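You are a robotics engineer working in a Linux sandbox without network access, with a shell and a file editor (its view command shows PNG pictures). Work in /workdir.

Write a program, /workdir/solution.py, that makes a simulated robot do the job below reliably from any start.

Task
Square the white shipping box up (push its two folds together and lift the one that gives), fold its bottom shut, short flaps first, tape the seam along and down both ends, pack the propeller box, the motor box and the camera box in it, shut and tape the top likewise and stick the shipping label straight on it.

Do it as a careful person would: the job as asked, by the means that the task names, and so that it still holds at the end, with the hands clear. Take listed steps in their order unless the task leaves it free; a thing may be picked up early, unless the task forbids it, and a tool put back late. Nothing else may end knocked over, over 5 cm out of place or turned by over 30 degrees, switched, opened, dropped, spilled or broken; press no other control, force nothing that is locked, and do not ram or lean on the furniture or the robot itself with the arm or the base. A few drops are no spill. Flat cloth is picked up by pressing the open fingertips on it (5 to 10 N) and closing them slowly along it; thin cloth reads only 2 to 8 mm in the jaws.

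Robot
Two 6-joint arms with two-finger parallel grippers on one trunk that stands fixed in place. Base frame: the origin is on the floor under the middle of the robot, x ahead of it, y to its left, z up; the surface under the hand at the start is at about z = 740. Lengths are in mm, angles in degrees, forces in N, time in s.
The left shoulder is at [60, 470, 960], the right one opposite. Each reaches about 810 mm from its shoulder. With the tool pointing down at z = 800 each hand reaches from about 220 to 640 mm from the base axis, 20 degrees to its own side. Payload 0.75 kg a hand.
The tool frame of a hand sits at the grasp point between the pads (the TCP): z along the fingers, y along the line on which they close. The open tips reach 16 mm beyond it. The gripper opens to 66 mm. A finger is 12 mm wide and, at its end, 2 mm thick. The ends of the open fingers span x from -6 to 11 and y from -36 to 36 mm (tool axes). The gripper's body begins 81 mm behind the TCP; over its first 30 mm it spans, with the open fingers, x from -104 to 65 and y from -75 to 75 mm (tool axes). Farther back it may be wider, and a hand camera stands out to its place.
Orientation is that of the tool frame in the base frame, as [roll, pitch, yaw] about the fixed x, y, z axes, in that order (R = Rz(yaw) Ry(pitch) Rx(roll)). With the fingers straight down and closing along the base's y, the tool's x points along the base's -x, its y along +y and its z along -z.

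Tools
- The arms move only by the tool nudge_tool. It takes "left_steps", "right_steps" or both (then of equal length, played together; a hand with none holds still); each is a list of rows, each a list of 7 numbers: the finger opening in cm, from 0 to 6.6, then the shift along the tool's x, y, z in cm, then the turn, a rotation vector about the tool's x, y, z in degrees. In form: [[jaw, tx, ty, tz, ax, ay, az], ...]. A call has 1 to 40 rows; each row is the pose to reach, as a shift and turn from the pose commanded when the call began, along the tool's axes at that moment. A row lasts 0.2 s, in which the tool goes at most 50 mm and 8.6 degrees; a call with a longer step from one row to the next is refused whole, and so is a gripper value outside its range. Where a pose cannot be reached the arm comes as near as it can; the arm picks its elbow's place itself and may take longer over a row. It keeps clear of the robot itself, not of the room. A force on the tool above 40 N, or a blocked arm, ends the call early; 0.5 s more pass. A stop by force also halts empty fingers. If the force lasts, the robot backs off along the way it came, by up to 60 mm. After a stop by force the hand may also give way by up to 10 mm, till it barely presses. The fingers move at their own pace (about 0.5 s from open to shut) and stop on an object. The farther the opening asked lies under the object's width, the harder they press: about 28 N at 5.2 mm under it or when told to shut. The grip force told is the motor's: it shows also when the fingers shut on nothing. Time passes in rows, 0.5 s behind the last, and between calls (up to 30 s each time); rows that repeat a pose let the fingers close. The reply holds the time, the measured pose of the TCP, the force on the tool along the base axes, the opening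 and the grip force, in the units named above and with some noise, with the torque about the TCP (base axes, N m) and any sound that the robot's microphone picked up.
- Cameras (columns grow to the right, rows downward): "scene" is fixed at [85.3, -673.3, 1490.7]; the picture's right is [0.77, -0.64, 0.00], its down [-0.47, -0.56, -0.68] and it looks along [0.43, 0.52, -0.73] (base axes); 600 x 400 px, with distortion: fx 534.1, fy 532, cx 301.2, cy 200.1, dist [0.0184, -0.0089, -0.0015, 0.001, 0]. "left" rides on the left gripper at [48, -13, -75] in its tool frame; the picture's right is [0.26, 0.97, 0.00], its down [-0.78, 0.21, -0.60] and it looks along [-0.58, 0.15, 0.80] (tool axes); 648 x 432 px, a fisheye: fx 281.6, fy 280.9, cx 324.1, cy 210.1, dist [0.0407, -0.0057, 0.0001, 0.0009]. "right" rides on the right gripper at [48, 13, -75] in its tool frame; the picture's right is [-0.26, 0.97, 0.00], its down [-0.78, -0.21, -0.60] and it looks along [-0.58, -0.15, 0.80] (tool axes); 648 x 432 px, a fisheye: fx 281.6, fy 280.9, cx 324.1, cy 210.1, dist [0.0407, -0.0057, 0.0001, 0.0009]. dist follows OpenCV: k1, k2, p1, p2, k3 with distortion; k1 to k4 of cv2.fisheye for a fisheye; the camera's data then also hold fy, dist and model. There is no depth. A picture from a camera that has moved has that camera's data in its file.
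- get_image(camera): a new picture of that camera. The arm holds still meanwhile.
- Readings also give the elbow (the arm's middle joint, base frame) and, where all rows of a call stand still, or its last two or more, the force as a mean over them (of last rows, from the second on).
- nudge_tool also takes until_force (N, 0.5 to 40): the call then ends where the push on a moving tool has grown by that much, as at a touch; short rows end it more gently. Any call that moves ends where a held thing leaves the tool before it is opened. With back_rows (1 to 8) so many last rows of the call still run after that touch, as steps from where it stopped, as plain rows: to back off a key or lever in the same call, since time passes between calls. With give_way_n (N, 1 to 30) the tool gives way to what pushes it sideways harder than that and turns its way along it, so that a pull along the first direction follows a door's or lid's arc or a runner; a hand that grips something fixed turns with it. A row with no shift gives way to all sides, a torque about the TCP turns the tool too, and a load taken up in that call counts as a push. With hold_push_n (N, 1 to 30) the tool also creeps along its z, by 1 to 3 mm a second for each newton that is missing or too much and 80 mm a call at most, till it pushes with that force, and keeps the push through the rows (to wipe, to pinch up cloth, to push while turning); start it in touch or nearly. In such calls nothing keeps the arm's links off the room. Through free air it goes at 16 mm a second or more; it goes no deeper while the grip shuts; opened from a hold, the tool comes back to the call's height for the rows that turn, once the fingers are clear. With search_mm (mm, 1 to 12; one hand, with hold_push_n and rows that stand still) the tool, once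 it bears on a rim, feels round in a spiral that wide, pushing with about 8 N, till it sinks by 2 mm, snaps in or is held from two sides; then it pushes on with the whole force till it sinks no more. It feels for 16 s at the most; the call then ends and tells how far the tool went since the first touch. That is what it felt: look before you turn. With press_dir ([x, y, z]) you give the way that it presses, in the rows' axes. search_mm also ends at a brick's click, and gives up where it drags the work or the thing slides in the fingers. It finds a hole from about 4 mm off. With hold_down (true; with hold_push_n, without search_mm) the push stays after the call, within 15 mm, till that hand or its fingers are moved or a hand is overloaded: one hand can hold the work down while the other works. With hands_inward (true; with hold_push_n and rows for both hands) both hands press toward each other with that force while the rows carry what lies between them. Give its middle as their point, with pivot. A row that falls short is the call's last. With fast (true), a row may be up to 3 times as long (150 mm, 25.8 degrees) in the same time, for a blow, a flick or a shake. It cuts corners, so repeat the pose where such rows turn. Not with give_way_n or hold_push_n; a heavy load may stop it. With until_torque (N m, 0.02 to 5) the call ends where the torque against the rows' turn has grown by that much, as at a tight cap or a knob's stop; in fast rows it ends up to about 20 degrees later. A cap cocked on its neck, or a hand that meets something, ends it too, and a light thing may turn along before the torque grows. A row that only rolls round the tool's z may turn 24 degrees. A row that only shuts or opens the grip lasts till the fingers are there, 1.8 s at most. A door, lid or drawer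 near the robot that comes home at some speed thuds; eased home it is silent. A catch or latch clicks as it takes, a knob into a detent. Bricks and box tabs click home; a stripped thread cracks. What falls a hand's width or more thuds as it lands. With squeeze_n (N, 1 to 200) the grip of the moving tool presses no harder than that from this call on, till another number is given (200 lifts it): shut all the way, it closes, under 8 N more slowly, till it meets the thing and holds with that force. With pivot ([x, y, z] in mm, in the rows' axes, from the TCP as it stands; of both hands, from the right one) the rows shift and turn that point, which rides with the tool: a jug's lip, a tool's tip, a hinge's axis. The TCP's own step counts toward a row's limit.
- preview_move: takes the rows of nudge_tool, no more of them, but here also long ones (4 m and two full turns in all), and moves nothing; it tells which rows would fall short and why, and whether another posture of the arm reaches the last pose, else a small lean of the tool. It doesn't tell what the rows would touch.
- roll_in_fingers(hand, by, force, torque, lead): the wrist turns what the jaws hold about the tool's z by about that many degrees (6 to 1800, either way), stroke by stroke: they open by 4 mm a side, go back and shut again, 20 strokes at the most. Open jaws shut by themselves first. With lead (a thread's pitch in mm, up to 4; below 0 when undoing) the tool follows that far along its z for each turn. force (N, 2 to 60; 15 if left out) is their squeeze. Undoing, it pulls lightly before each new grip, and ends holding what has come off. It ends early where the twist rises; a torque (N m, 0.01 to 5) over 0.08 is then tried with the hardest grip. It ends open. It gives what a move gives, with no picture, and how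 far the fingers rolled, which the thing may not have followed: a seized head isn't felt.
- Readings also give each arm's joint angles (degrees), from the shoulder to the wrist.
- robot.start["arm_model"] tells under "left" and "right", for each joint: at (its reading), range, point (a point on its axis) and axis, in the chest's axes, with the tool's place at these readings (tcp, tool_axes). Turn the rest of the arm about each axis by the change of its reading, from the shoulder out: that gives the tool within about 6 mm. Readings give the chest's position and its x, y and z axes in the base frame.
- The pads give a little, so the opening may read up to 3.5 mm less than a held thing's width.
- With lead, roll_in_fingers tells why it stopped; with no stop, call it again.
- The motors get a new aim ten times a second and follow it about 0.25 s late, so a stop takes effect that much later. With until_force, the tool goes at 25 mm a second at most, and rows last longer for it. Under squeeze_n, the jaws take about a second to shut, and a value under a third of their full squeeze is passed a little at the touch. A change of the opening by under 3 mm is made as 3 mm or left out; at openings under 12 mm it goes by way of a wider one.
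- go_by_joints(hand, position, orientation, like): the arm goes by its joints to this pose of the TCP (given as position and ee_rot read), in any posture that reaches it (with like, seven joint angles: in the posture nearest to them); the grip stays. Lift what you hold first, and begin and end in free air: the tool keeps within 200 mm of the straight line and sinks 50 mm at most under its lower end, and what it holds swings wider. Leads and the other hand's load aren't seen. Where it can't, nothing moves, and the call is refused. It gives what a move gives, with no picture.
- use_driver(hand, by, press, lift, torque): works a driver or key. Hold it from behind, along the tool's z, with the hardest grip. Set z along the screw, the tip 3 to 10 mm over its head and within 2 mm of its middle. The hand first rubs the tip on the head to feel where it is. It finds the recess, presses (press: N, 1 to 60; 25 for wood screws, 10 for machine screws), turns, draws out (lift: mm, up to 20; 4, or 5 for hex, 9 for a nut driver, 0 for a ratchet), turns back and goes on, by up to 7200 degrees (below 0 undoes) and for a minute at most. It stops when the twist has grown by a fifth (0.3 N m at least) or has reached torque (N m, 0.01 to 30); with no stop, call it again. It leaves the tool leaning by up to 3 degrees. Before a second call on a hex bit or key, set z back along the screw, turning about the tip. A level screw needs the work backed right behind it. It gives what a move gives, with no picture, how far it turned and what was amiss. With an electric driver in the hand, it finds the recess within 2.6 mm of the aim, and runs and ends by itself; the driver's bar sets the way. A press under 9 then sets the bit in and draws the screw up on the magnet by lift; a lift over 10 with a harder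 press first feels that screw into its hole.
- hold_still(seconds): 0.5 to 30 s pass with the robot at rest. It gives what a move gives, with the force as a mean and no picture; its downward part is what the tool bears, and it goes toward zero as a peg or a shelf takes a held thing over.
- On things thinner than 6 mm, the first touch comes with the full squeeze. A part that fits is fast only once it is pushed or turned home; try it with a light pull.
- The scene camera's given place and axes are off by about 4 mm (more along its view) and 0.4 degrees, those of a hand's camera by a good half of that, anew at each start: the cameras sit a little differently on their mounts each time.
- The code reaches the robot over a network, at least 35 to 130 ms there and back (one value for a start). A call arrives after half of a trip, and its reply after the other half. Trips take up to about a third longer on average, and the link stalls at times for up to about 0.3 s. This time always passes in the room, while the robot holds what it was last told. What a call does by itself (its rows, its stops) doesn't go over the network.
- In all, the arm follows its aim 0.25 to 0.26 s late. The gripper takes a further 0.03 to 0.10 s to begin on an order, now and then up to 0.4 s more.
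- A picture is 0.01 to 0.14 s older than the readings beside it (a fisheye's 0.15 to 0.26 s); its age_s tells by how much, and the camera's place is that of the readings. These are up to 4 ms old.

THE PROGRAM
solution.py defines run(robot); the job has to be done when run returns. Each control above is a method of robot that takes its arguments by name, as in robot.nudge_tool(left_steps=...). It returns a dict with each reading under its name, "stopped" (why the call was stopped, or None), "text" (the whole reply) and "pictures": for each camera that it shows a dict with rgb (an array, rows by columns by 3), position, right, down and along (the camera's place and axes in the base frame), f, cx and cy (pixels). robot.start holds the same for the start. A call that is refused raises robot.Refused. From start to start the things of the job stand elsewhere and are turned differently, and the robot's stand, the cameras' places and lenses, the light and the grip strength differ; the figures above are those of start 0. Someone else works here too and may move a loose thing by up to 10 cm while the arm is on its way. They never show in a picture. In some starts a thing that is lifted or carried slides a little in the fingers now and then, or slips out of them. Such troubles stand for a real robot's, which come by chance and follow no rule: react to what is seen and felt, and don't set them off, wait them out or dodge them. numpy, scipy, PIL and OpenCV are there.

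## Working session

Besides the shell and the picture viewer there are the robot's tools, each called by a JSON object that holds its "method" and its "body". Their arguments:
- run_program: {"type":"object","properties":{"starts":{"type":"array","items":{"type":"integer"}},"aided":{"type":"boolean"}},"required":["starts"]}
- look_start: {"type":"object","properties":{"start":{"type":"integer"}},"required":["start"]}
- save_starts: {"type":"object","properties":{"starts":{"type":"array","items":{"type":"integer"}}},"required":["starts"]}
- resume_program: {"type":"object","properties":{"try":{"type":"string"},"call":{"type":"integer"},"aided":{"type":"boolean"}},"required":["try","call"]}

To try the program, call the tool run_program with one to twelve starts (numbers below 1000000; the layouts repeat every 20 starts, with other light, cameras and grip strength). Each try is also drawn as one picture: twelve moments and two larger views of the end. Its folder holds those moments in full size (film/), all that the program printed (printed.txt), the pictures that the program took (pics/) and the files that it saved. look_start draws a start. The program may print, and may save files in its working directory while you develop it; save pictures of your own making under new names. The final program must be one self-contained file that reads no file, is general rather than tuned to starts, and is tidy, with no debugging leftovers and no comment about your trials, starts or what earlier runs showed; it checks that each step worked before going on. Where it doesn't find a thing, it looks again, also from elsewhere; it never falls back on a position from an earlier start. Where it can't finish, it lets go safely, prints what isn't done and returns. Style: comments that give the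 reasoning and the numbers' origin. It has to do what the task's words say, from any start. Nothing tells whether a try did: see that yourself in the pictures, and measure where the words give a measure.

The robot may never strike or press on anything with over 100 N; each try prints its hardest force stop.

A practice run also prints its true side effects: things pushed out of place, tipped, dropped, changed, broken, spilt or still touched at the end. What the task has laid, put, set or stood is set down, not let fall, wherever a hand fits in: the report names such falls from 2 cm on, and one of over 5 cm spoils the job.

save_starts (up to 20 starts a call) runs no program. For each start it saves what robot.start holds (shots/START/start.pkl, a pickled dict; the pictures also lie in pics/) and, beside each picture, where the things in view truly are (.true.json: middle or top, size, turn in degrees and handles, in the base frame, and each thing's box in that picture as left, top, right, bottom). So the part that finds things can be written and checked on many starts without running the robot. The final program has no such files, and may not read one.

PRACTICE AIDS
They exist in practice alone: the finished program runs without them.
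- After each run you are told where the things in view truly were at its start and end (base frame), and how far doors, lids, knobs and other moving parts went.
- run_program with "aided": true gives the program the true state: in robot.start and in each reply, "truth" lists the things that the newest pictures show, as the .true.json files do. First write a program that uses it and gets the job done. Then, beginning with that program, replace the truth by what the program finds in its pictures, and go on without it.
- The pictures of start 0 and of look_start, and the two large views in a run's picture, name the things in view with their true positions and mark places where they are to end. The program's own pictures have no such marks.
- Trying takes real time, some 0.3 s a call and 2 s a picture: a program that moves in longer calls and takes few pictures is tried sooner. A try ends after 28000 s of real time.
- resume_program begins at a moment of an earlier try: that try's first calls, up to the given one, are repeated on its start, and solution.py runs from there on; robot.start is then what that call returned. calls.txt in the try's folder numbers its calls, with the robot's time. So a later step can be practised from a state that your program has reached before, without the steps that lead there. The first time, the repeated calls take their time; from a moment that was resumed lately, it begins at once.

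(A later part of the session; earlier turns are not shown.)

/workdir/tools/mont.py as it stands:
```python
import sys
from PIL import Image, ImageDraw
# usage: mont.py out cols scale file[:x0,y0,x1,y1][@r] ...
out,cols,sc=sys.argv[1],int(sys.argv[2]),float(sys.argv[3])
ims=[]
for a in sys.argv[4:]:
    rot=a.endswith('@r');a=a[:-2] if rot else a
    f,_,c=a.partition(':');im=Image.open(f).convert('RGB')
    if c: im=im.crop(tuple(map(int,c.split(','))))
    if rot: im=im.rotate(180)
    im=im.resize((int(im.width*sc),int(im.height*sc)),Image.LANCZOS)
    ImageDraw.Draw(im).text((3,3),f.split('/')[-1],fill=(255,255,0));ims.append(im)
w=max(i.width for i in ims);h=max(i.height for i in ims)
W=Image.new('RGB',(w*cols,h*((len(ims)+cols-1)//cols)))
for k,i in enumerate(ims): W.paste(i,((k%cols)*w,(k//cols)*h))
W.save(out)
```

```bash
cd /workdir; ls; wc -l src/*.py
```

```text
__pycache__
b.sh
pics
runs
shots
solution.py
src
start0
tools
v
  156 src/bot.py
    1 src/cal_known.py
   74 src/dev0.py
  100 src/dev1.py
   93 src/dev2.py
   21 src/e1.py
   15 src/e10.py
   20 src/e11.py
   34 src/e12.py
   23 src/e13.py
   11 src/e14.py
   16 src/e15.py
   17 src/e16.py
   23 src/e17.py
   13 src/e18.py
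   24 src/e19.py
   18 src/e2.py
   23 src/e3.py
   21 src/e4.py
   42 src/e5.py
   15 src/e6.py
   10 src/e7.py
   17 src/e8.py
   15 src/e9.py
  162 src/geo.py
    6 src/gun0.py
  130 src/plan.py
 1100 total
```

```bash
cd /workdir; cat src/geo.py src/bot.py
```

```text
import time
import cv2
import numpy as np
from scipy.optimize import least_squares
from scipy.spatial.transform import Rotation

X, Y, Z = np.eye(3)
HANDS = ("left", "right")
TABLE = 740.0


def vec(*v):
    return np.array(v, float)


def unit(v):
    v = np.asarray(v, float)
    return v / np.linalg.norm(v)


def rot(axis, deg):
    return cv2.Rodrigues(unit(axis) * np.radians(deg))[0]


def rotv(v):
    """Rotation matrix of a rotation vector in degrees."""
    return cv2.Rodrigues(np.radians(np.asarray(v, float)))[0]


def logr(R):
    return Rotation.from_matrix(R).as_rotvec(degrees=True)


def pose(p=(0, 0, 0), R=None):
    T = np.eye(4)
    T[:3, 3] = p
    if R is not None:
        T[:3, :3] = R
    return T


def inv(T):
    return pose(-T[:3, :3].T @ T[:3, 3], T[:3, :3].T)


def apply(T, pts):
    return np.asarray(pts, float) @ T[:3, :3].T + T[:3, 3]


def axes_zx(z, x):
    z = unit(z)
    x = unit(np.asarray(x, float) - z * np.dot(x, z))
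    return np.column_stack([x, np.cross(z, x), z])


def blend(A, B, s):
    return pose(A[:3, 3] + s * (B[:3, 3] - A[:3, 3]),
                A[:3, :3] @ rotv(s * logr(A[:3, :3].T @ B[:3, :3])))


def gap(A, B):
    """Distance (mm) and angle (degrees) between two poses."""
    return (np.linalg.norm(A[:3, 3] - B[:3, 3]),
            np.linalg.norm(logr(A[:3, :3].T @ B[:3, :3])))


def shifted(T, d):
    return pose(T[:3, 3] + np.asarray(d, float), T[:3, :3])


def wrap(a, period=360.0):
    return (a + period / 2) % period - period / 2


# Link lengths as they follow from robot.start["arm_model"]; the left arm is the right one's mirror.
SHOULDER = {"left": vec(60, 470, 960), "right": vec(60, -470, 960)}
MIRROR = {"left": vec(-1, 1, 1, -1, 1, -1), "right": np.ones(6)}
UPPER, FORE, HAND = vec(59.55, 0, 300), 300.0, 199.7
# The joints' ranges less a reserve for sag, friction and zero errors; elbow and wrist stay clear of being straight.
Q_MIN, Q_MAX = vec(-120, -95, 22, -168, 10, -168), vec(120, 68, 168, 168, 121, 168)


def ry(deg):
    c, s = np.cos(np.radians(deg)), np.sin(np.radians(deg))
    return np.array([[c, 0, s], [0, 1, 0], [-s, 0, c]])


def rz(deg):
    c, s = np.cos(np.radians(deg)), np.sin(np.radians(deg))
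    return np.array([[c, -s, 0], [s, c, 0], [0, 0, 1]])


def chain(hand, q):
    """Tool pose, and a point on and the direction of each joint's axis."""
    R1 = rz(q[0])
    R2 = R1 @ ry(q[1])
    R3 = R2 @ ry(q[2])
    R4 = R3 @ rz(q[3])
    R6 = R4 @ ry(q[4]) @ rz(q[5])
    s = SHOULDER[hand]
    e = s + R2 @ UPPER
    w = e + R3[:, 2] * FORE
    return (pose(w + R6[:, 2] * HAND, R6), np.array([s, s, e, w, w, w]),
            np.array([Z, R1[:, 1], R1[:, 1], R3[:, 2], R4[:, 1], R6[:, 2]]))


def fk(hand, q):
    return chain(hand, q)[0]


def ik(hand, T, flipped=False):
    """Elbow-up joint angles for a tool pose. The wrist bends one way only, so no path crosses its singularity."""
    w = T[:3, 3] - T[:3, 2] * HAND - SHOULDER[hand]
    q1 = np.degrees(np.arctan2(w[1], w[0]))
    d, a = np.linalg.norm(w), np.linalg.norm(UPPER)
    bend = np.arccos(np.clip((d * d - a * a - FORE ** 2) / (2 * a * FORE), -1, 1))
    lean = np.arctan2(np.hypot(w[0], w[1]), w[2]) - np.arctan2(FORE * np.sin(bend), a + FORE * np.cos(bend))
    off = np.arctan2(UPPER[0], UPPER[2])
    q2, q3 = np.degrees(lean - off), np.degrees(bend + off)
    W = (rz(q1) @ ry(q2 + q3)).T @ T[:3, :3]
    sign = -1 if flipped else 1
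    q4 = np.degrees(np.arctan2(sign * W[1, 2], sign * W[0, 2]))
    q5 = sign * np.degrees(np.arccos(np.clip(W[2, 2], -1, 1)))
    V = (rz(q4) @ ry(q5)).T @ W
    return vec(q1, q2, q3, q4, q5, np.degrees(np.arctan2(V[1, 0], V[0, 0])))


def project(cam, pose_cam, pts):
    """Pixels of base-frame points; NaN for those that the lens does not show."""
    p = apply(inv(pose_cam), np.atleast_2d(pts))
    k = cam["dist"]
    if cam["model"] == "fisheye":
        r = np.maximum(np.hypot(p[:, 0], p[:, 1]), 1e-9)
        t = np.arctan2(r, p[:, 2])
        t2 = t * t
        s = t * (1 + t2 * (k[0] + t2 * (k[1] + t2 * (k[2] + t2 * k[3])))) / r
        x, y = p[:, 0] * s, p[:, 1] * s
    else:
        z = np.maximum(p[:, 2], 1.0)
        a, b = np.clip(p[:, 0] / z, -1.5, 1.5), np.clip(p[:, 1] / z, -1.5, 1.5)
        r2 = a * a + b * b
        s = 1 + r2 * (k[0] + r2 * (k[1] + r2 * k[4]))
        x = a * s + 2 * k[2] * a * b + k[3] * (r2 + 2 * a * a)
        y = b * s + k[2] * (r2 + 2 * b * b) + 2 * k[3] * a * b
    return np.column_stack([cam["f"] * x + cam["cx"], cam["fy"] * y + cam["cy"]])


def rays(cam, pose_cam, px):
    px = np.asarray(px, float).reshape(-1, 1, 2)
    K = np.array([[cam["f"], 0, cam["cx"]], [0, cam["fy"], cam["cy"]], [0, 0, 1]])
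    undistort = cv2.fisheye.undistortPoints if cam["model"] == "fisheye" else cv2.undistortPoints
    n = undistort(px, K, np.asarray(cam["dist"], float)).reshape(-1, 2)
    d = np.column_stack([n, np.ones(len(n))])
    return d / np.linalg.norm(d, axis=1, keepdims=True) @ pose_cam[:3, :3].T


def told_pose(cam):
    R = np.column_stack([cam["right"], cam["down"], cam["along"]])
    u, _, vt = np.linalg.svd(R)
    return pose(cam["position"], u @ vt)




# A joint comes to rest short of its command: by its friction in the way it last turned, and by
# what its soft drive yields to a torque. Both were measured on the arms (degrees; degrees per N m).
FRICTION = vec(0.15, 0.5, 0.42, 0.19, 0.26, 0.2)
FRICTION_PER_NM = vec(0, 0.088, 0, 0, 0, 0)
YIELD_PER_NM = vec(0.3, 0.205, 0.085, 0.54, 0.25, 1.1)


def joint_torques(points, axes, at, force, last=5):
    """Torques (N m) that a force at a point puts on the joints up to `last`."""
    torques = np.einsum("ij,ij->i", np.cross(at - points, force), axes) / 1000
    torques[last + 1:] = 0
    return torques


class Arm:
    """One arm. Poses are true ones: the readings corrected by the joints' zero errors and the base's shift."""

    def __init__(self, hand):
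        self.hand = hand
        self.zero, self.base = np.zeros(6), np.zeros(3)
        self.q = self.cmd = self.goal = None
        self.way, self.trim, self.push = np.zeros(6), np.zeros(6), np.zeros(3)
        self.load = None
        self.jaw = 66.0

    def read(self, reply):
        h = self.hand
        self.told = pose(reply[h + "_position"], Rotation.from_euler("xyz", reply[h + "_ee_rot"], degrees=True).as_matrix())
        self.q = ik(h, self.told, flipped=reply[h + "_joint angles"][5] < 0)
        self.opening = reply[h + "_finger_gap"]

    def pose_at(self, q):
        return shifted(fk(self.hand, q + self.zero), self.base)

    def joints_at(self, T):
        return ik(self.hand, shifted(T, -self.base)) - self.zero

    @property
    def pose(self):
        return self.pose_at(self.q)

    def command(self, q, before, push):
        """The pose to command so that the joints come from `before` to q, pressing with `push` there."""
        self.way = np.where(np.abs(q - before) > 0.03, np.sign(q - before), self.way)
        T, points, axes = chain(self.hand, q)
        torque = sum(joint_torques(points, axes, at, -9.81 * kg * Z, last) for at, kg, last in (
            ((points[1] + points[2]) / 2, 0.8, 1), ((points[2] + points[3]) / 2, 0.7, 2),
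            (apply(T, [-12, 0, -110]), 0.9, 5)))
        torque -= joint_torques(points, axes, T[:3, 3], push)
        if self.load:
            torque += joint_torques(points, axes, apply(T, self.load[1]), -9.81 * self.load[0] * Z)
        friction = FRICTION + FRICTION_PER_NM * np.abs(torque)
        return fk(self.hand, q + self.way * friction - YIELD_PER_NM * torque + self.trim)


def subdivide(starts, paths, step, turn):
    """Cuts the hands' paths alike into pieces of at most `step` mm and `turn` degrees."""
    before, rows = dict(starts), {h: [] for h in paths}
    for k in range(len(next(iter(paths.values())))):
        n = max(int(np.ceil(max(np.array(gap(before[h], paths[h][k])) / [step, turn]) - 1e-6)) for h in paths) or 1
        for h in paths:
            rows[h] += [blend(before[h], paths[h][k], (i + 1) / n) for i in range(n)]
            before[h] = paths[h][k]
    return rows


class Bot:
    def __init__(self, robot):
        self.robot = robot
        self.left, self.right = Arm("left"), Arm("right")
        self.arms = {"left": self.left, "right": self.right}
        self.read(robot.start)

    def read(self, reply):
        self.reply = reply
        for arm in self.arms.values():
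            arm.read(reply)

    def take_over(self, *hands):
        """Rows count from the commanded pose, which no reading tells: command one that holds the arm where it is."""
        for h in hands:
            arm = self.arms[h]
            arm.way, arm.trim, arm.push = np.zeros(6), np.zeros(6), np.zeros(3)
            arm.cmd = arm.command(arm.q, arm.q, arm.push)
            try:
                self.read(self.robot.go_by_joints(
                    hand=h, position=arm.cmd[:3, 3].tolist(), like=np.insert(arm.q * MIRROR[h], 2, 0).tolist(),
                    orientation=Rotation.from_matrix(arm.cmd[:3, :3]).as_euler("xyz", degrees=True).tolist()))
            except self.robot.Refused as why:
                print("could not take the", h, "arm over:", why)
            arm.goal = arm.pose

    def send(self, commands, wait=1, **options):
        """Plays commanded poses. False if the robot stopped on the way."""
        rows = subdivide({h: self.arms[h].cmd for h in commands}, commands, 49, 8.5)
        rows = {h: r + r[-1:] * wait for h, r in rows.items()}
        for first in range(0, len(next(iter(rows.values()))), 40):
            steps = {}
            for h in rows:
                arm = self.arms[h]
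                shifts = [inv(arm.cmd) @ T for T in rows[h][first:first + 40]]
                steps[h + "_steps"] = [[arm.jaw / 10, *(D[:3, 3] / 10).tolist(), *logr(D[:3, :3]).tolist()] for D in shifts]
                arm.cmd = rows[h][first:first + 40][-1]
            self.read(self.robot.nudge_tool(**steps, **options))
            if self.reply["stopped"]:
                self.take_over(*rows)
                return False
        return True

    def follow(self, joint_rows, push=None, keep_trim=False, **options):
        """Takes the arms through rows of joint angles; `push` is reached within the first three rows."""
        commands = {}
        for h, rows in joint_rows.items():
            arm, wanted = self.arms[h], np.asarray((push or {}).get(h, np.zeros(3)), float)
            if not keep_trim:
                arm.trim = np.zeros(6)
            before, commands[h] = arm.q, []
            for k, q in enumerate(rows):
                share = min(1.0, (k + 1) / min(3, len(rows)))
                commands[h].append(arm.command(q, before, arm.push + share * (wanted - arm.push)))
                before = np.where(np.abs(q - before) > 0.03, q, before)
            arm.goal, arm.push = arm.pose_at(rows[-1]), wanted
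        return self.send(commands, **options)

    def move(self, left=None, right=None, step=25, turn=6, **options):
        """Moves the hands on straight lines through one pose each, or lists of as many poses."""
        paths = {h: p if isinstance(p, list) else [p] for h, p in zip(HANDS, (left, right)) if p is not None}
        rows = subdivide({h: self.arms[h].goal for h in paths}, paths, step, turn)
        return self.follow({h: [self.arms[h].joints_at(T) for T in rows[h]] for h in rows}, **options)

    def settle(self, *hands, tolerance=1.0, tries=5):
        """In free air: trims the command until the hands are where they were sent."""
        for _ in range(tries):
            commands = {}
            for h in hands:
                arm = self.arms[h]
                far, turned = gap(arm.pose, arm.goal)
                if far > tolerance or turned > 0.7 * tolerance:
                    q = arm.joints_at(arm.goal)
                    short = q - arm.q
                    arm.trim = arm.trim + np.where(short * arm.way > 0, 0.9, 0.4) * short * (np.abs(short) > 0.03)
                    commands[h] = [arm.command(q, arm.q, arm.push)]
            if not commands:
                break
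            self.send(commands, wait=0)

    def grip(self, left=None, right=None, **options):
        """Sets the jaws' openings (mm) with the hands still."""
        commands = {}
        for h, opening in zip(HANDS, (left, right)):
            if opening is not None:
                self.arms[h].jaw = opening
                commands[h] = [self.arms[h].cmd]
        self.send(commands, wait=2, **options)
```

```bash
cd /workdir; cat src/plan.py src/dev2.py src/e19.py
```

```text
class GiveUp(Exception):
    """A step cannot be done."""


def block(centre, yaw, size):
    return pose(centre, rz(yaw)), np.asarray(size, float) / 2


def leaflet_blocks(foot):
    """The leaflet's roof shape (193 deep, 420 wide, 265 high) as a stack of ever thinner slabs."""
    return [(foot @ pose([0, 0, 265 * (k + 0.5) / 6]), vec(96.5 * (1 - k / 6), 210, 265 / 12)) for k in range(6)]


def hand_balls(opening):
    """Balls (x, y, z, radius; tool axes) that cover rail, motor, camera, its bracket, wrist and fingers."""
    balls = [(0, y, -89, 24) for y in range(-56, 57, 28)]
    balls += [(-13, 0, -122, 35), (55, 13, -82, 18), (55, -13, -82, 18), (-50, 0, -120, 25),
              (-97, -22, -118, 30), (-97, 22, -118, 30), (-5, 0, -165, 38), (0, 0, -205, 38)]
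    for side in (1, -1):
        y = side * opening / 2
        balls += [(3, y + side * 2, 11, 5), (2, y + side * 5, -2, 9), (1, y + side * 9, -22, 16), (0, y + side * 13, -48, 25)]
    return np.array(balls, float)


def ball_gaps(balls, blocks):
    """Distance of each ball from the nearest block."""
    if not blocks:
        return np.full(len(balls), np.inf)
    frames, halves = np.array([b[0] for b in blocks]), np.array([b[1] for b in blocks])
    local = np.einsum("kji,knj->kni", frames[:, :3, :3], balls[None, :, :3] - frames[:, None, :3, 3])
    out = np.abs(local) - halves[:, None]
    distance = np.linalg.norm(np.maximum(out, 0), axis=2) + np.minimum(out.max(axis=2), 0)
    return distance.min(axis=0) - balls[:, 3]


class Mover(Bot):
    """Adds free travel that keeps clear of the room and of the other arm."""

    def __init__(self, robot):
        super().__init__(robot)
        # Table, the robot's own plate, the mast on it and the two arm bases.
        self.things = {"room": [block([500, 0, TABLE - 500], 0, [3000, 3000, 1000]), block([-115, 0, 783], 0, [600, 1400, 100]),
                                block([-150, 0, 1300], 0, [150, 200, 1000])]}
        self.held = {h: np.zeros((0, 4)) for h in HANDS}
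        self.chance = np.random.default_rng(0)

    def balls(self, hand, q):
        arm = self.arms[hand]
        T, points, _ = chain(hand, q + arm.zero)
        local = np.vstack([hand_balls(max(arm.opening, arm.jaw)), self.held[hand]])
        along = np.linspace(0, 1, 7)[:, None]
        links = np.vstack([points[1] + along[2:] * (points[2] - points[1]), points[2] + along[1:] * (points[3] - points[2])])
        balls = np.vstack([np.column_stack([apply(T, local[:, :3]), local[:, 3]]), np.column_stack([links, np.full(len(links), 36)])])
        balls[:, :3] += arm.base
        return balls

    def clearance(self, hand, q, other=None, without=()):
        """Least distance of an arm from the things, from its own base and from the other arm (at `other`, if given)."""
        if (q < Q_MIN).any() or (q > Q_MAX).any():
            return -99.0
        mate = HANDS[hand == "left"]
        balls, theirs = self.balls(hand, q), self.balls(mate, self.arms[mate].q if other is None else other)
        blocks = [b for name, group in self.things.items() if name not in without for b in group]
        apart = np.linalg.norm(balls[:, None, :3] - theirs[None, :, :3], axis=2) - balls[:, 3:] - theirs[:, 3]
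        base = ball_gaps(balls[:-11], [block(SHOULDER[hand] - 50 * Z, 0, [150, 150, 200])])
        return min(ball_gaps(balls, blocks).min(), apart.min() - 12, base.min())

    def route(self, hand, goal, margin=22.0, without=()):
        """Joint-space waypoints to `goal`; near its ends a route need be no clearer than the ends are."""
        start = self.arms[hand].q
        ends = [(q, self.clearance(hand, np.clip(q, Q_MIN, Q_MAX), without=without)) for q in (start, goal)]
        weights = vec(1, 1, 0.8, 0.35, 0.4, 0.25)

        def free(a, b):
            n = int(np.abs((b - a) * weights).sum() / 2.0) + 1
            for k in sorted(range(1, n + 1), key=lambda k: (k * 0.618) % 1):
                q = a + (b - a) * k / n
                need = min([margin] + [room - 1.5 + 1.2 * np.abs((q - end) * weights).sum() for end, room in ends])
                if self.clearance(hand, np.clip(q, Q_MIN, Q_MAX), without=without) < need:
                    return False
            return True

        if free(start, goal):
            return [start, goal]
        # Two trees grow toward each other from both ends (RRT-Connect), then the path is cut short.
        low = np.maximum(np.minimum(start, goal) - vec(30, 45, 45, 40, 40, 25), Q_MIN)
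        high = np.minimum(np.maximum(start, goal) + vec(30, 15, 45, 40, 40, 25), Q_MAX)
        trees = [[(start, None)], [(goal, None)]]
        for count in range(1500):
            grow, meet = trees[count % 2], trees[1 - count % 2]
            sample = self.chance.uniform(low, high)
            near = min(grow, key=lambda node: np.abs((node[0] - sample) * weights).sum())
            reach = self.chance.uniform(4, 40) / np.abs((near[0] - sample) * weights).sum()
            new = (near[0] + min(reach, 1) * (sample - near[0]), near)
            if not free(near[0], new[0]):
                continue
            grow.append(new)
            mate = min(meet, key=lambda node: np.abs((node[0] - new[0]) * weights).sum())
            if free(new[0], mate[0]):
                halves = [[], []]
                for node, half in zip((new, mate), halves):
                    while node:
                        half.append(node[0])
                        node = node[1]
                path = halves[count % 2][::-1] + halves[1 - count % 2]
                for _ in range(30):
                    if len(path) > 2:
                        i, j = sorted(self.chance.choice(len(path) - 1, 2, replace=False))
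                        a, b = (path[k] + self.chance.uniform() * (path[k + 1] - path[k]) for k in (i, j))
                        if free(a, b):
                            path = path[:i + 1] + [a, b] + path[j + 1:]
                return path
        raise GiveUp(f"no free way for the {hand} arm")

    def travel(self, hand, T, step=35, turn=7, without=(), **options):
        arm = self.arms[hand]
        goal = arm.joints_at(T)
        if gap(arm.pose_at(goal), T)[0] > 1 or (goal < Q_MIN).any() or (goal > Q_MAX).any():
            raise GiveUp(f"the {hand} arm cannot reach {T[:3, 3].round()} {goal.round()}")
        path = self.route(hand, goal, without=without)
        fine = [a + (b - a) * s for a, b in zip(path, path[1:]) for s in np.linspace(0, 1, int(np.abs(b - a).max()) + 2)[1:]]
        rows, last = [], fk(hand, arm.q)
        for q, after in zip(fine, fine[1:]):
            far, turned = gap(last, fk(hand, after))
            if far > step or turned > turn or np.abs(after - (rows[-1] if rows else arm.q)).max() > 9:
                rows.append(q)
                last = fk(hand, q)
        return self.follow({hand: rows + [goal]}, **options)


import pickle
_out = open('out.txt', 'w')
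_print = print
def print(*a):
    _print(*a, file=_out, flush=True)
np.set_printoptions(precision=1, suppress=True, linewidth=200)
KNOWN={10: {'left': [1.66,-0.51,0.55,-5.38,-1.62,-1.7, -3.3,3.7,-0.3], 'right': [0.15,-0.3,0.6,-0.6,0.73,1.5, 5.2,0.9,0]}}
class Count:
    def __init__(s, r): s.r = r; s.start = r.start; s.n = 0; s.Refused = r.Refused
    def __getattr__(s, k):
        f = getattr(s.r, k)
        def g(**kw):
            s.n += 1; r = f(**kw)
            extra = [l for l in r.get('text', '').split('\n') if l and not l.startswith(('t:', 'left_', 'right_', 'chest', 'left joints', 'right joints', 'stopped in')) and 'stops so far' not in l] if k != 'get_image' else []
            if r.get('stopped') or extra: print('call', s.n, 'STOP', (r.get('stopped') or '')[:110], [e[:140] for e in extra])
            return r
        return g
class Dev(Mover):
    def __init__(s, robot, cal=KNOWN[10], state=None):
        super().__init__(Count(robot)); s.log = []; s.truth = {}; s.things.update(leaflet=leaflet_blocks(pose([774, -245, 740], rz(0))), feeder=[block([541, 85, 778], 0, [130, 125, 76])], gun=[block([419, -566, 769], 10, [307, 125, 58])])
        for h, a in s.arms.items():
            a.zero, a.base = np.array(cal[h][:6]), np.array(cal[h][6:9])
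        if state is None: s.take_over(*HANDS)
        else:
            for h, d in pickle.load(open('/workdir/runs/%s/state%d.pkl' % state, 'rb')).items(): s.arms[h].__dict__.update(d)
            s.robot.n = state[1]
    @property
    def n(s): return s.robot.n
    def mark(s, tag=''):
        pickle.dump({h: a.__dict__ for h, a in s.arms.items()}, open('state%d.pkl' % s.n, 'wb')); print('MARK', s.n, tag)
    def follow(s, rows, **kw):
        for h, R in rows.items():
            a = s.arms[h]; q0 = a.q
            for q in R:
                if (q < Q_MIN-3).any() or (q > Q_MAX+2).any() or np.abs(q-q0).max() > 30: print('WARN', s.n, h, q0.round(), q.round(), a.pose_at(q)[:3, 3].round()); break
                q0 = q
        return super().follow(rows, **kw)
    def look(s, c='scene'):
        r = s.robot.get_image(camera=c); p = r['pictures'][c]; T = told_pose(p)
        if c != 'scene': T = s.arms[c].pose @ inv(s.arms[c].told) @ T
        s.truth = {x['name'].replace('white shipping ', ''): x for x in r.get('truth') or []}
        s.log.append(dict(n=s.n, cam=c, pic={k: v for k, v in p.items() if k != 'rgb'}, truth=s.truth, camT=T, q={h: a.q for h, a in s.arms.items()}, true={h: a.pose for h, a in s.arms.items()}))
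        p['T'] = T; return p
    def save(s): pickle.dump(s.log, open('log.pkl', 'wb'))
    def say(s, h, tag=''):
        r = s.reply; a = s.arms[h]; T = a.pose
        print(s.n, tag, h[0], 'p', T[:3, 3], 'err', T[:3, 3]-a.goal[:3, 3], logr(T[:3,:3]@a.goal[:3,:3].T), 'F', np.round(r.get(h+'_mean force', r[h+'_force'])), 'gap', a.opening)
    def box(s, tag='', cam='scene'):
        s.look(cam); t = s.truth; b = t.get('box', {})
        print(s.n, tag, 'BOX', b.get('centre'), b.get('yaw'), 'tilt', b.get('tilt'), 'in', t.get('box inside',{}).get('top'), ' '.join(''.join(w[0] for w in k.split()[1:3]).upper()+'=%.0f'%v['now'] for k, v in sorted(t.items()) if 'now' in v))
MOUNT = {'left': pose([48, -13, -75], axes_zx([-0.58, 0.15, 0.80], [0.26, 0.97, 0])),
         'right': pose([48, 13, -75], axes_zx([-0.58, -0.15, 0.80], [-0.26, 0.97, 0]))}
def down(p, yaw=0, tilt=0): return pose(p, rz(yaw) @ ry(180 - tilt))
def tool(p, z, x): return pose(p, axes_zx(z, x))
def lean(az, t): return rz(az) @ vec(np.sin(np.radians(t)), 0, -np.cos(np.radians(t)))
def tipx(p, z, x, xo=3.5, yo=0):
    R = axes_zx(z, x); return pose(np.asarray(p, float) - R @ [xo, yo, 16], R)
def view(h, eye, tgt, dn=-Z, off=-14):
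    eye = np.array(eye, float); z = unit(np.array(tgt, float) - eye)
    return pose(eye, axes_zx(z, np.cross(dn, z)) @ rot(X, off)) @ inv(MOUNT[h])
def pickplace(b, h, x, to, yaw2):
    b.arms[h].jaw = 66
    for dz in (130, 50):
        yaw = wrap(x['yaw'], 180 if x['name'] != 'motor box' else 90)
        if yaw < -80 and h == 'left': yaw += 180
        P = down(np.array(x['centre'])+[0,0,4], yaw); Q = down([*to, P[2,3]], yaw2)
        b.move(**{h: shifted(P,[0,0,dz])}); b.look(h); x = b.truth.get(x['name'], x)
    b.move(**{h: P}, step=10); b.grip(**{h: 0}); b.say(h)
    b.move(**{h: [shifted(P,[0,0,90]), shifted(Q,[0,0,90]), shifted(Q,[0,0,15])]}); b.move(**{h: Q}, step=5); b.grip(**{h: 66}); b.move(**{h: shifted(Q,[0,0,120])})
def ang(b):
    t = b.truth; return next((t[k]['now'] for k in ('box left wall', 'box right wall') if k in t), None)
def gunpose(p, az, phi):
    """roller centre at p, travel azimuth az, the surface below at angle phi in the gun"""
    t = rz(az) @ X
    return pose(p, np.column_stack([-Z, -t, np.cross(Z, t)]) @ rz(-phi))
GR = pose([-176, 34.5, -9], axes_zx(-Z, -X))   # tool in roller frame
def standing(b, cam='scene'):
    """centre, yaw of the long walls (direction B->A), corner angle of the box standing upside down"""
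    b.look(cam); t = b.truth; th = ang(b)
    print(b.n, {k[4:]: v['centre'] for k, v in t.items() if k.endswith('wall') or k == 'box'}, t.get('box', {}).get('yaw'), t.get('box', {}).get('tilt'))
    return t
def state(b, cam='scene'):
    """box frame (origin on the table; y along the long walls toward the left wall) and corner angle, from the truth"""
    b.look(cam); t = b.truth; th = ang(b); W = {k[4:] or 'front wall': np.array(v['centre'], float) for k, v in t.items() if k.endswith('wall') or k == 'box'}
    return W, th
def frame(b, cam='scene'):
    W, th = state(b, cam); t = b.truth
    if 'box' in t: R = rz(t['box']['yaw']+90); c = W['front wall'] + R @ (75*rz(th) @ -Y + 1.75*X)
    else: R = rz(np.degrees(np.arctan2(*(W['left wall']-W['right wall'])[[1, 0]]))-90); c = (W['left wall']+W['right wall'])/2
    print(b.n, 'frame', c, round(np.degrees(np.arctan2(R[1,0], R[0,0])), 1), th)
    return pose([c[0], c[1], 0], R), th
def run(robot):
    b = Dev(robot, state=('030_start10', 137))
    F, th = frame(b); F = F @ pose([0, 1, 0]); b.things['box'] = [block([353, -87, 865], 0, [160, 230, 252])]
    def S(side, a, r=50, y=70, out=0):   # side +1: left hand on the front flap
        a_ = np.radians(a); off = np.interp(a, [0, 60, 90], [18, 9, 4]) + out
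        p = vec(-side*(75 - r*np.sin(a_) + off*np.cos(a_)), y, 916.5 + r*np.cos(a_) + off*np.sin(a_))
        return F @ tipx(p, lean(-90*side, 42 if side > 0 else 25), -side*Y)
    H = lambda z: F @ tipx([40, 0, z], -Z, -X)
    b.right.jaw = 66; b.travel('right', H(1010)); b.move(right=H(950)); b.settle('right'); b.move(right=H(915), step=5, keep_trim=True); b.box('915'); b.move(right=H(908), step=5, keep_trim=True); b.box('908'); b.say('right')
    b.travel('left', S(1, 0, 60, out=18)); b.move(left=S(1, 0, out=6))
    a0 = 0
    for top in (20, 50, 90):
        A = np.arange(a0, top+1, 5); b.move(left=[S(1, a) for a in A]); b.box(top); a0 = top
        print('clear', b.clearance('left', b.left.q, None, ['box']))
    b.move(right=H(1010)); b.box('out'); b.right.jaw = 0
    b.travel('right', S(-1, 0, 60, -20, out=18)); b.move(right=S(-1, 0, y=-20, out=6)); a0 = 0
    for top in (40, 90):
        A = np.arange(a0, top+1, 5); b.move(right=[S(-1, a, y=-20) for a in A]); b.box(top); a0 = top
        print('clear', b.clearance('left', b.left.q, None, ['box']))
    K = lambda z, x=0, t=42: F @ tipx([x, 85, z], lean(-90, t), -Y, -2)
    b.move(left=K(927, -25)); b.left.jaw = 66; b.move(left=[K(927, -12), K(927, 0), K(927, 0)]); b.move(left=[K(920)]*2, push={'left': -4*Z}); b.box('span')
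    b.move(right=shifted(b.right.goal, [0, -20, 90])); b.box('held'); b.say('left'); b.mark('shut'); b.look('left'); b.look('right')
    for k in range(4): b.robot.hold_still(seconds=30)
    b.move(left=K(1000)); b.box('rest'); b.save()
```

{"method": "resume_program", "body": {"try": "030_start10", "call": 137, "aided": true}}

```text
start 10: the program ran to its end; ended at 531 s after 42 calls; force stops 0; side effects: none; picture: runs/032_start10/film.png
truly, at the start (base frame, mm): white shipping box middle [383.0, -180.0, 742.0], turned -90.0 degrees; propeller box middle [393.0, 55.0, 755.0], turned -88.0 degrees; white shipping box inside top [338.0, -180.0, 818.0], turned -90.0 degrees; motor box middle [300.0, 5.0, 760.0], turned -86.0 degrees; camera box middle [284.0, 125.0, 757.0], turned -41.0 degrees; shipping label middle [515.0, 85.0, 815.0], turned -90.0 degrees; white shipping box back wall middle [383.0, -330.0, 751.0], turned to 178.0 degrees (shut 90.0, open 0.0); white shipping box back bottom flap middle [294.0, -330.0, 751.0], turned to 0.0 degrees (shut 90.0, open 0.0); white shipping box back top flap middle [472.0, -330.0, 751.0], turned to 0.0 degrees (shut 90.0, open 0.0); white shipping box left wall middle [383.0, -145.0, 748.0], turned to 2.0 degrees (shut 90.0, open 0.0); white shipping box front bottom flap middle [294.0, -180.0, 742.0], turned to 0.0 degrees (shut 90.0, open 0.0); white shipping box front top flap middle [472.0, -180.0, 742.0], turned to 0.0 degrees (shut 90.0, open 0.0); white shipping box left bottom flap middle [298.0, -145.0, 748.0], turned to 0.0 degrees (shut 90.0, open 0.0); white shipping box left top flap middle [468.0, -145.0, 748.0], turned to 0.0 degrees (shut 90.0, open 0.0); blue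 tape gun middle [419.0, -566.0, 769.0], turned 10.0 degrees; label feeder middle [541.0, 85.0, 777.0], turned -90.0 degrees
truly, at the end (base frame, mm): white shipping box middle [333.0, -83.0, 866.0], turned -125.0 degrees; propeller box middle [400.0, 288.0, 755.0], turned -90.0 degrees; white shipping box inside top [396.0, -127.0, 911.0], turned -125.0 degrees; motor box middle [270.0, 201.0, 760.0], turned -90.0 degrees; camera box middle [270.0, 289.0, 757.0], turned 0.0 degrees; shipping label middle [515.0, 85.0, 815.0], turned -90.0 degrees; white shipping box front bottom flap middle [351.0, -95.0, 949.0], turned to 33.9 degrees (shut 90.0, open 0.0); white shipping box back bottom flap middle [458.0, -174.0, 955.0], turned to -1.2 degrees (shut 90.0, open 0.0); white shipping box right bottom flap middle [354.0, -190.0, 918.0], turned to 82.6 degrees (shut 90.0, open 0.0); white shipping box left bottom flap middle [436.0, -67.0, 915.0], turned to 87.7 degrees (shut 90.0, open 0.0); white shipping box left wall middle [459.0, -36.0, 866.0], turned to 88.1 degrees (shut 90.0, open 0.0); white shipping box back wall middle [457.0, -174.0, 866.0], turned to 91.9 degrees (shut 90.0, open 0.0); white shipping box front top flap middle [332.0, -82.0, 778.0], turned to -1.3 degrees (shut 90.0, open 0.0); white shipping box left top flap middle [459.0, -36.0, 782.0], turned to 0.0 degrees (shut 90.0, open 0.0); white shipping box back top flap middle [456.0, -173.0, 778.0], turned to 1.5 degrees (shut 90.0, open 0.0); label feeder middle [541.0, 85.0, 777.0], turned -90.0 degrees
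truly, parts that move: white shipping box back wall turns from 90 (shut) to 0 (open) degrees: 178 at the start, 90.2 to 178 on the way, 91.9 at the end; white shipping box back bottom flap turns from 90 (shut) to 0 (open) degrees: 0 at the start, -3.4 to 0 on the way, -1.2 at the end; white shipping box back top flap turns from 90 (shut) to 0 (open) degrees: 0 at the start, 0 to 4.2 on the way, 1.5 at the end; white shipping box left wall turns from 90 (shut) to 0 (open) degrees: 2 at the start, 2 to 89.8 on the way, 88.1 at the end; white shipping box front bottom flap turns from 90 (shut) to 0 (open) degrees: 0 at the start, 0 to 75.5 on the way, 33.9 at the end; white shipping box front top flap turns from 90 (shut) to 0 (open) degrees: 0 at the start, -3 to 1.4 on the way, -1.3 at the end; white shipping box left bottom flap turns from 90 (shut) to 0 (open) degrees: 0 at the start, 0 to 89.1 on the way, 87.7 at the end; white shipping box left top flap turns from 90 (shut) to 0 (open) degrees: 0 at the start, 0 to 0 on the way, 0 at the end
```

```bash
cd /workdir; cat tools/pr.sh tools/last.sh; tools/pr.sh
```

```text
#!/bin/bash
# latest run's print, compact
R=$(ls -d /workdir/runs/*_start* | tail -1); cut -c1-${1:-230} $R/out.txt
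#!/bin/bash
# last.sh cols scale [python slice]  -> v/a.png of latest run's pictures
R=$(ls -d /workdir/runs/*_start* | tail -1); F=$(python3 -c "
import glob,os
f=sorted([x for x in glob.glob('$R/pics/*.png') if not os.path.basename(x).startswith('000')],key=lambda f:int(os.path.basename(f).split('_')[0]))
print(' '.join(${3:-f}))"); python3 /workdir/tools/mont.py /workdir/v/a.png $1 $2 $F
138 frame [352.7 -87.4 866. ] 0.0 87.4
147 915 BOX [278.0, -83.0, 866.0] -89.0 tilt 90 in [354.0, -82.0, 911.0] BB=0 BT=1 BW=92 FB=0 LB=76 LT=0 LW=87 RB=77 RT=-0 RW=87
149 908 BOX [278.0, -83.0, 866.0] -89.0 tilt 90 in [354.0, -82.0, 911.0] BB=0 BT=1 BW=92 FB=0 LB=80 LT=0 LW=88 RB=81 RT=-0 RW=88
149  r p [397.4 -86.4 927.7] err [1.3 0.  3.7] [ 0.5 -0.4 -0.3] F [ 6.  6. 14.] gap 58.0
153 20 BOX [281.0, -87.0, 868.0] -89.0 tilt 91 in [358.0, -86.0, 912.0] BB=0 BT=2 BW=92 FB=9 LB=82 LT=0 LW=88 RB=82 RT=-0 RW=88
clear 56.43300441462692
155 50 BOX [286.0, -92.0, 869.0] -90.0 tilt 91 in [364.0, -91.0, 912.0] BB=0 BT=4 BW=90 FB=23 LB=83 LT=0 LW=90 RB=82 RT=-0 RW=90
clear 43.97232500191309
157 90 BOX [287.0, -90.0, 867.0] -91.0 tilt 90 in [364.0, -90.0, 912.0] BB=0 BT=0 BW=92 FB=76 LB=89 LT=0 LW=88 RB=88 RT=-0 RW=88
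clear 33.259852314144155
159 out BOX [354.0, -107.0, 866.0] -88.0 tilt 90 in [431.0, -104.0, 911.0] BB=-1 BT=1 BW=92 FB=41 FT=1 LB=88 LT=0 LW=88 RB=83 RW=88
163 40 BOX [351.0, -107.0, 866.0] -88.0 tilt 89 in [427.0, -104.0, 913.0] BB=-1 BT=1 BW=93 FB=41 FT=1 LB=88 LT=0 LW=87 RB=83 RW=87
clear 87.11901859791948
165 90 BOX [312.0, -91.0, 866.0] -105.0 tilt 90 in [386.0, -111.0, 911.0] BB=-1 BT=0 BW=93 FB=40 FT=1 LB=88 LT=0 LW=87 RB=83 RW=87
clear 67.05011465735996
169 span BOX [327.0, -84.0, 866.0] -122.0 tilt 90 in [392.0, -124.0, 911.0] BB=-3 BT=3 BW=92 FB=36 FT=-3 LB=88 LT=0 LW=88 RB=83 RW=88
171 held BOX [331.0, -84.0, 866.0] -124.0 tilt 90 in [395.0, -126.0, 911.0] BB=-1 BT=2 BW=92 FB=34 FT=-2 LB=88 LT=0 LW=88 RB=82 RW=88
171  l p [352.2   6.2 937. ] err [-0.5 -1.6  3.8] [-0.6 -0.5 -0.5] F [-5.  2.  7.] gap 65.9
MARK 171 shut
179 rest BOX [333.0, -83.0, 866.0] -125.0 tilt 90 in [396.0, -127.0, 911.0] BB=-1 BT=2 BW=92 FB=34 FT=-1 LB=88 LT=0 LW=88 RB=83
```

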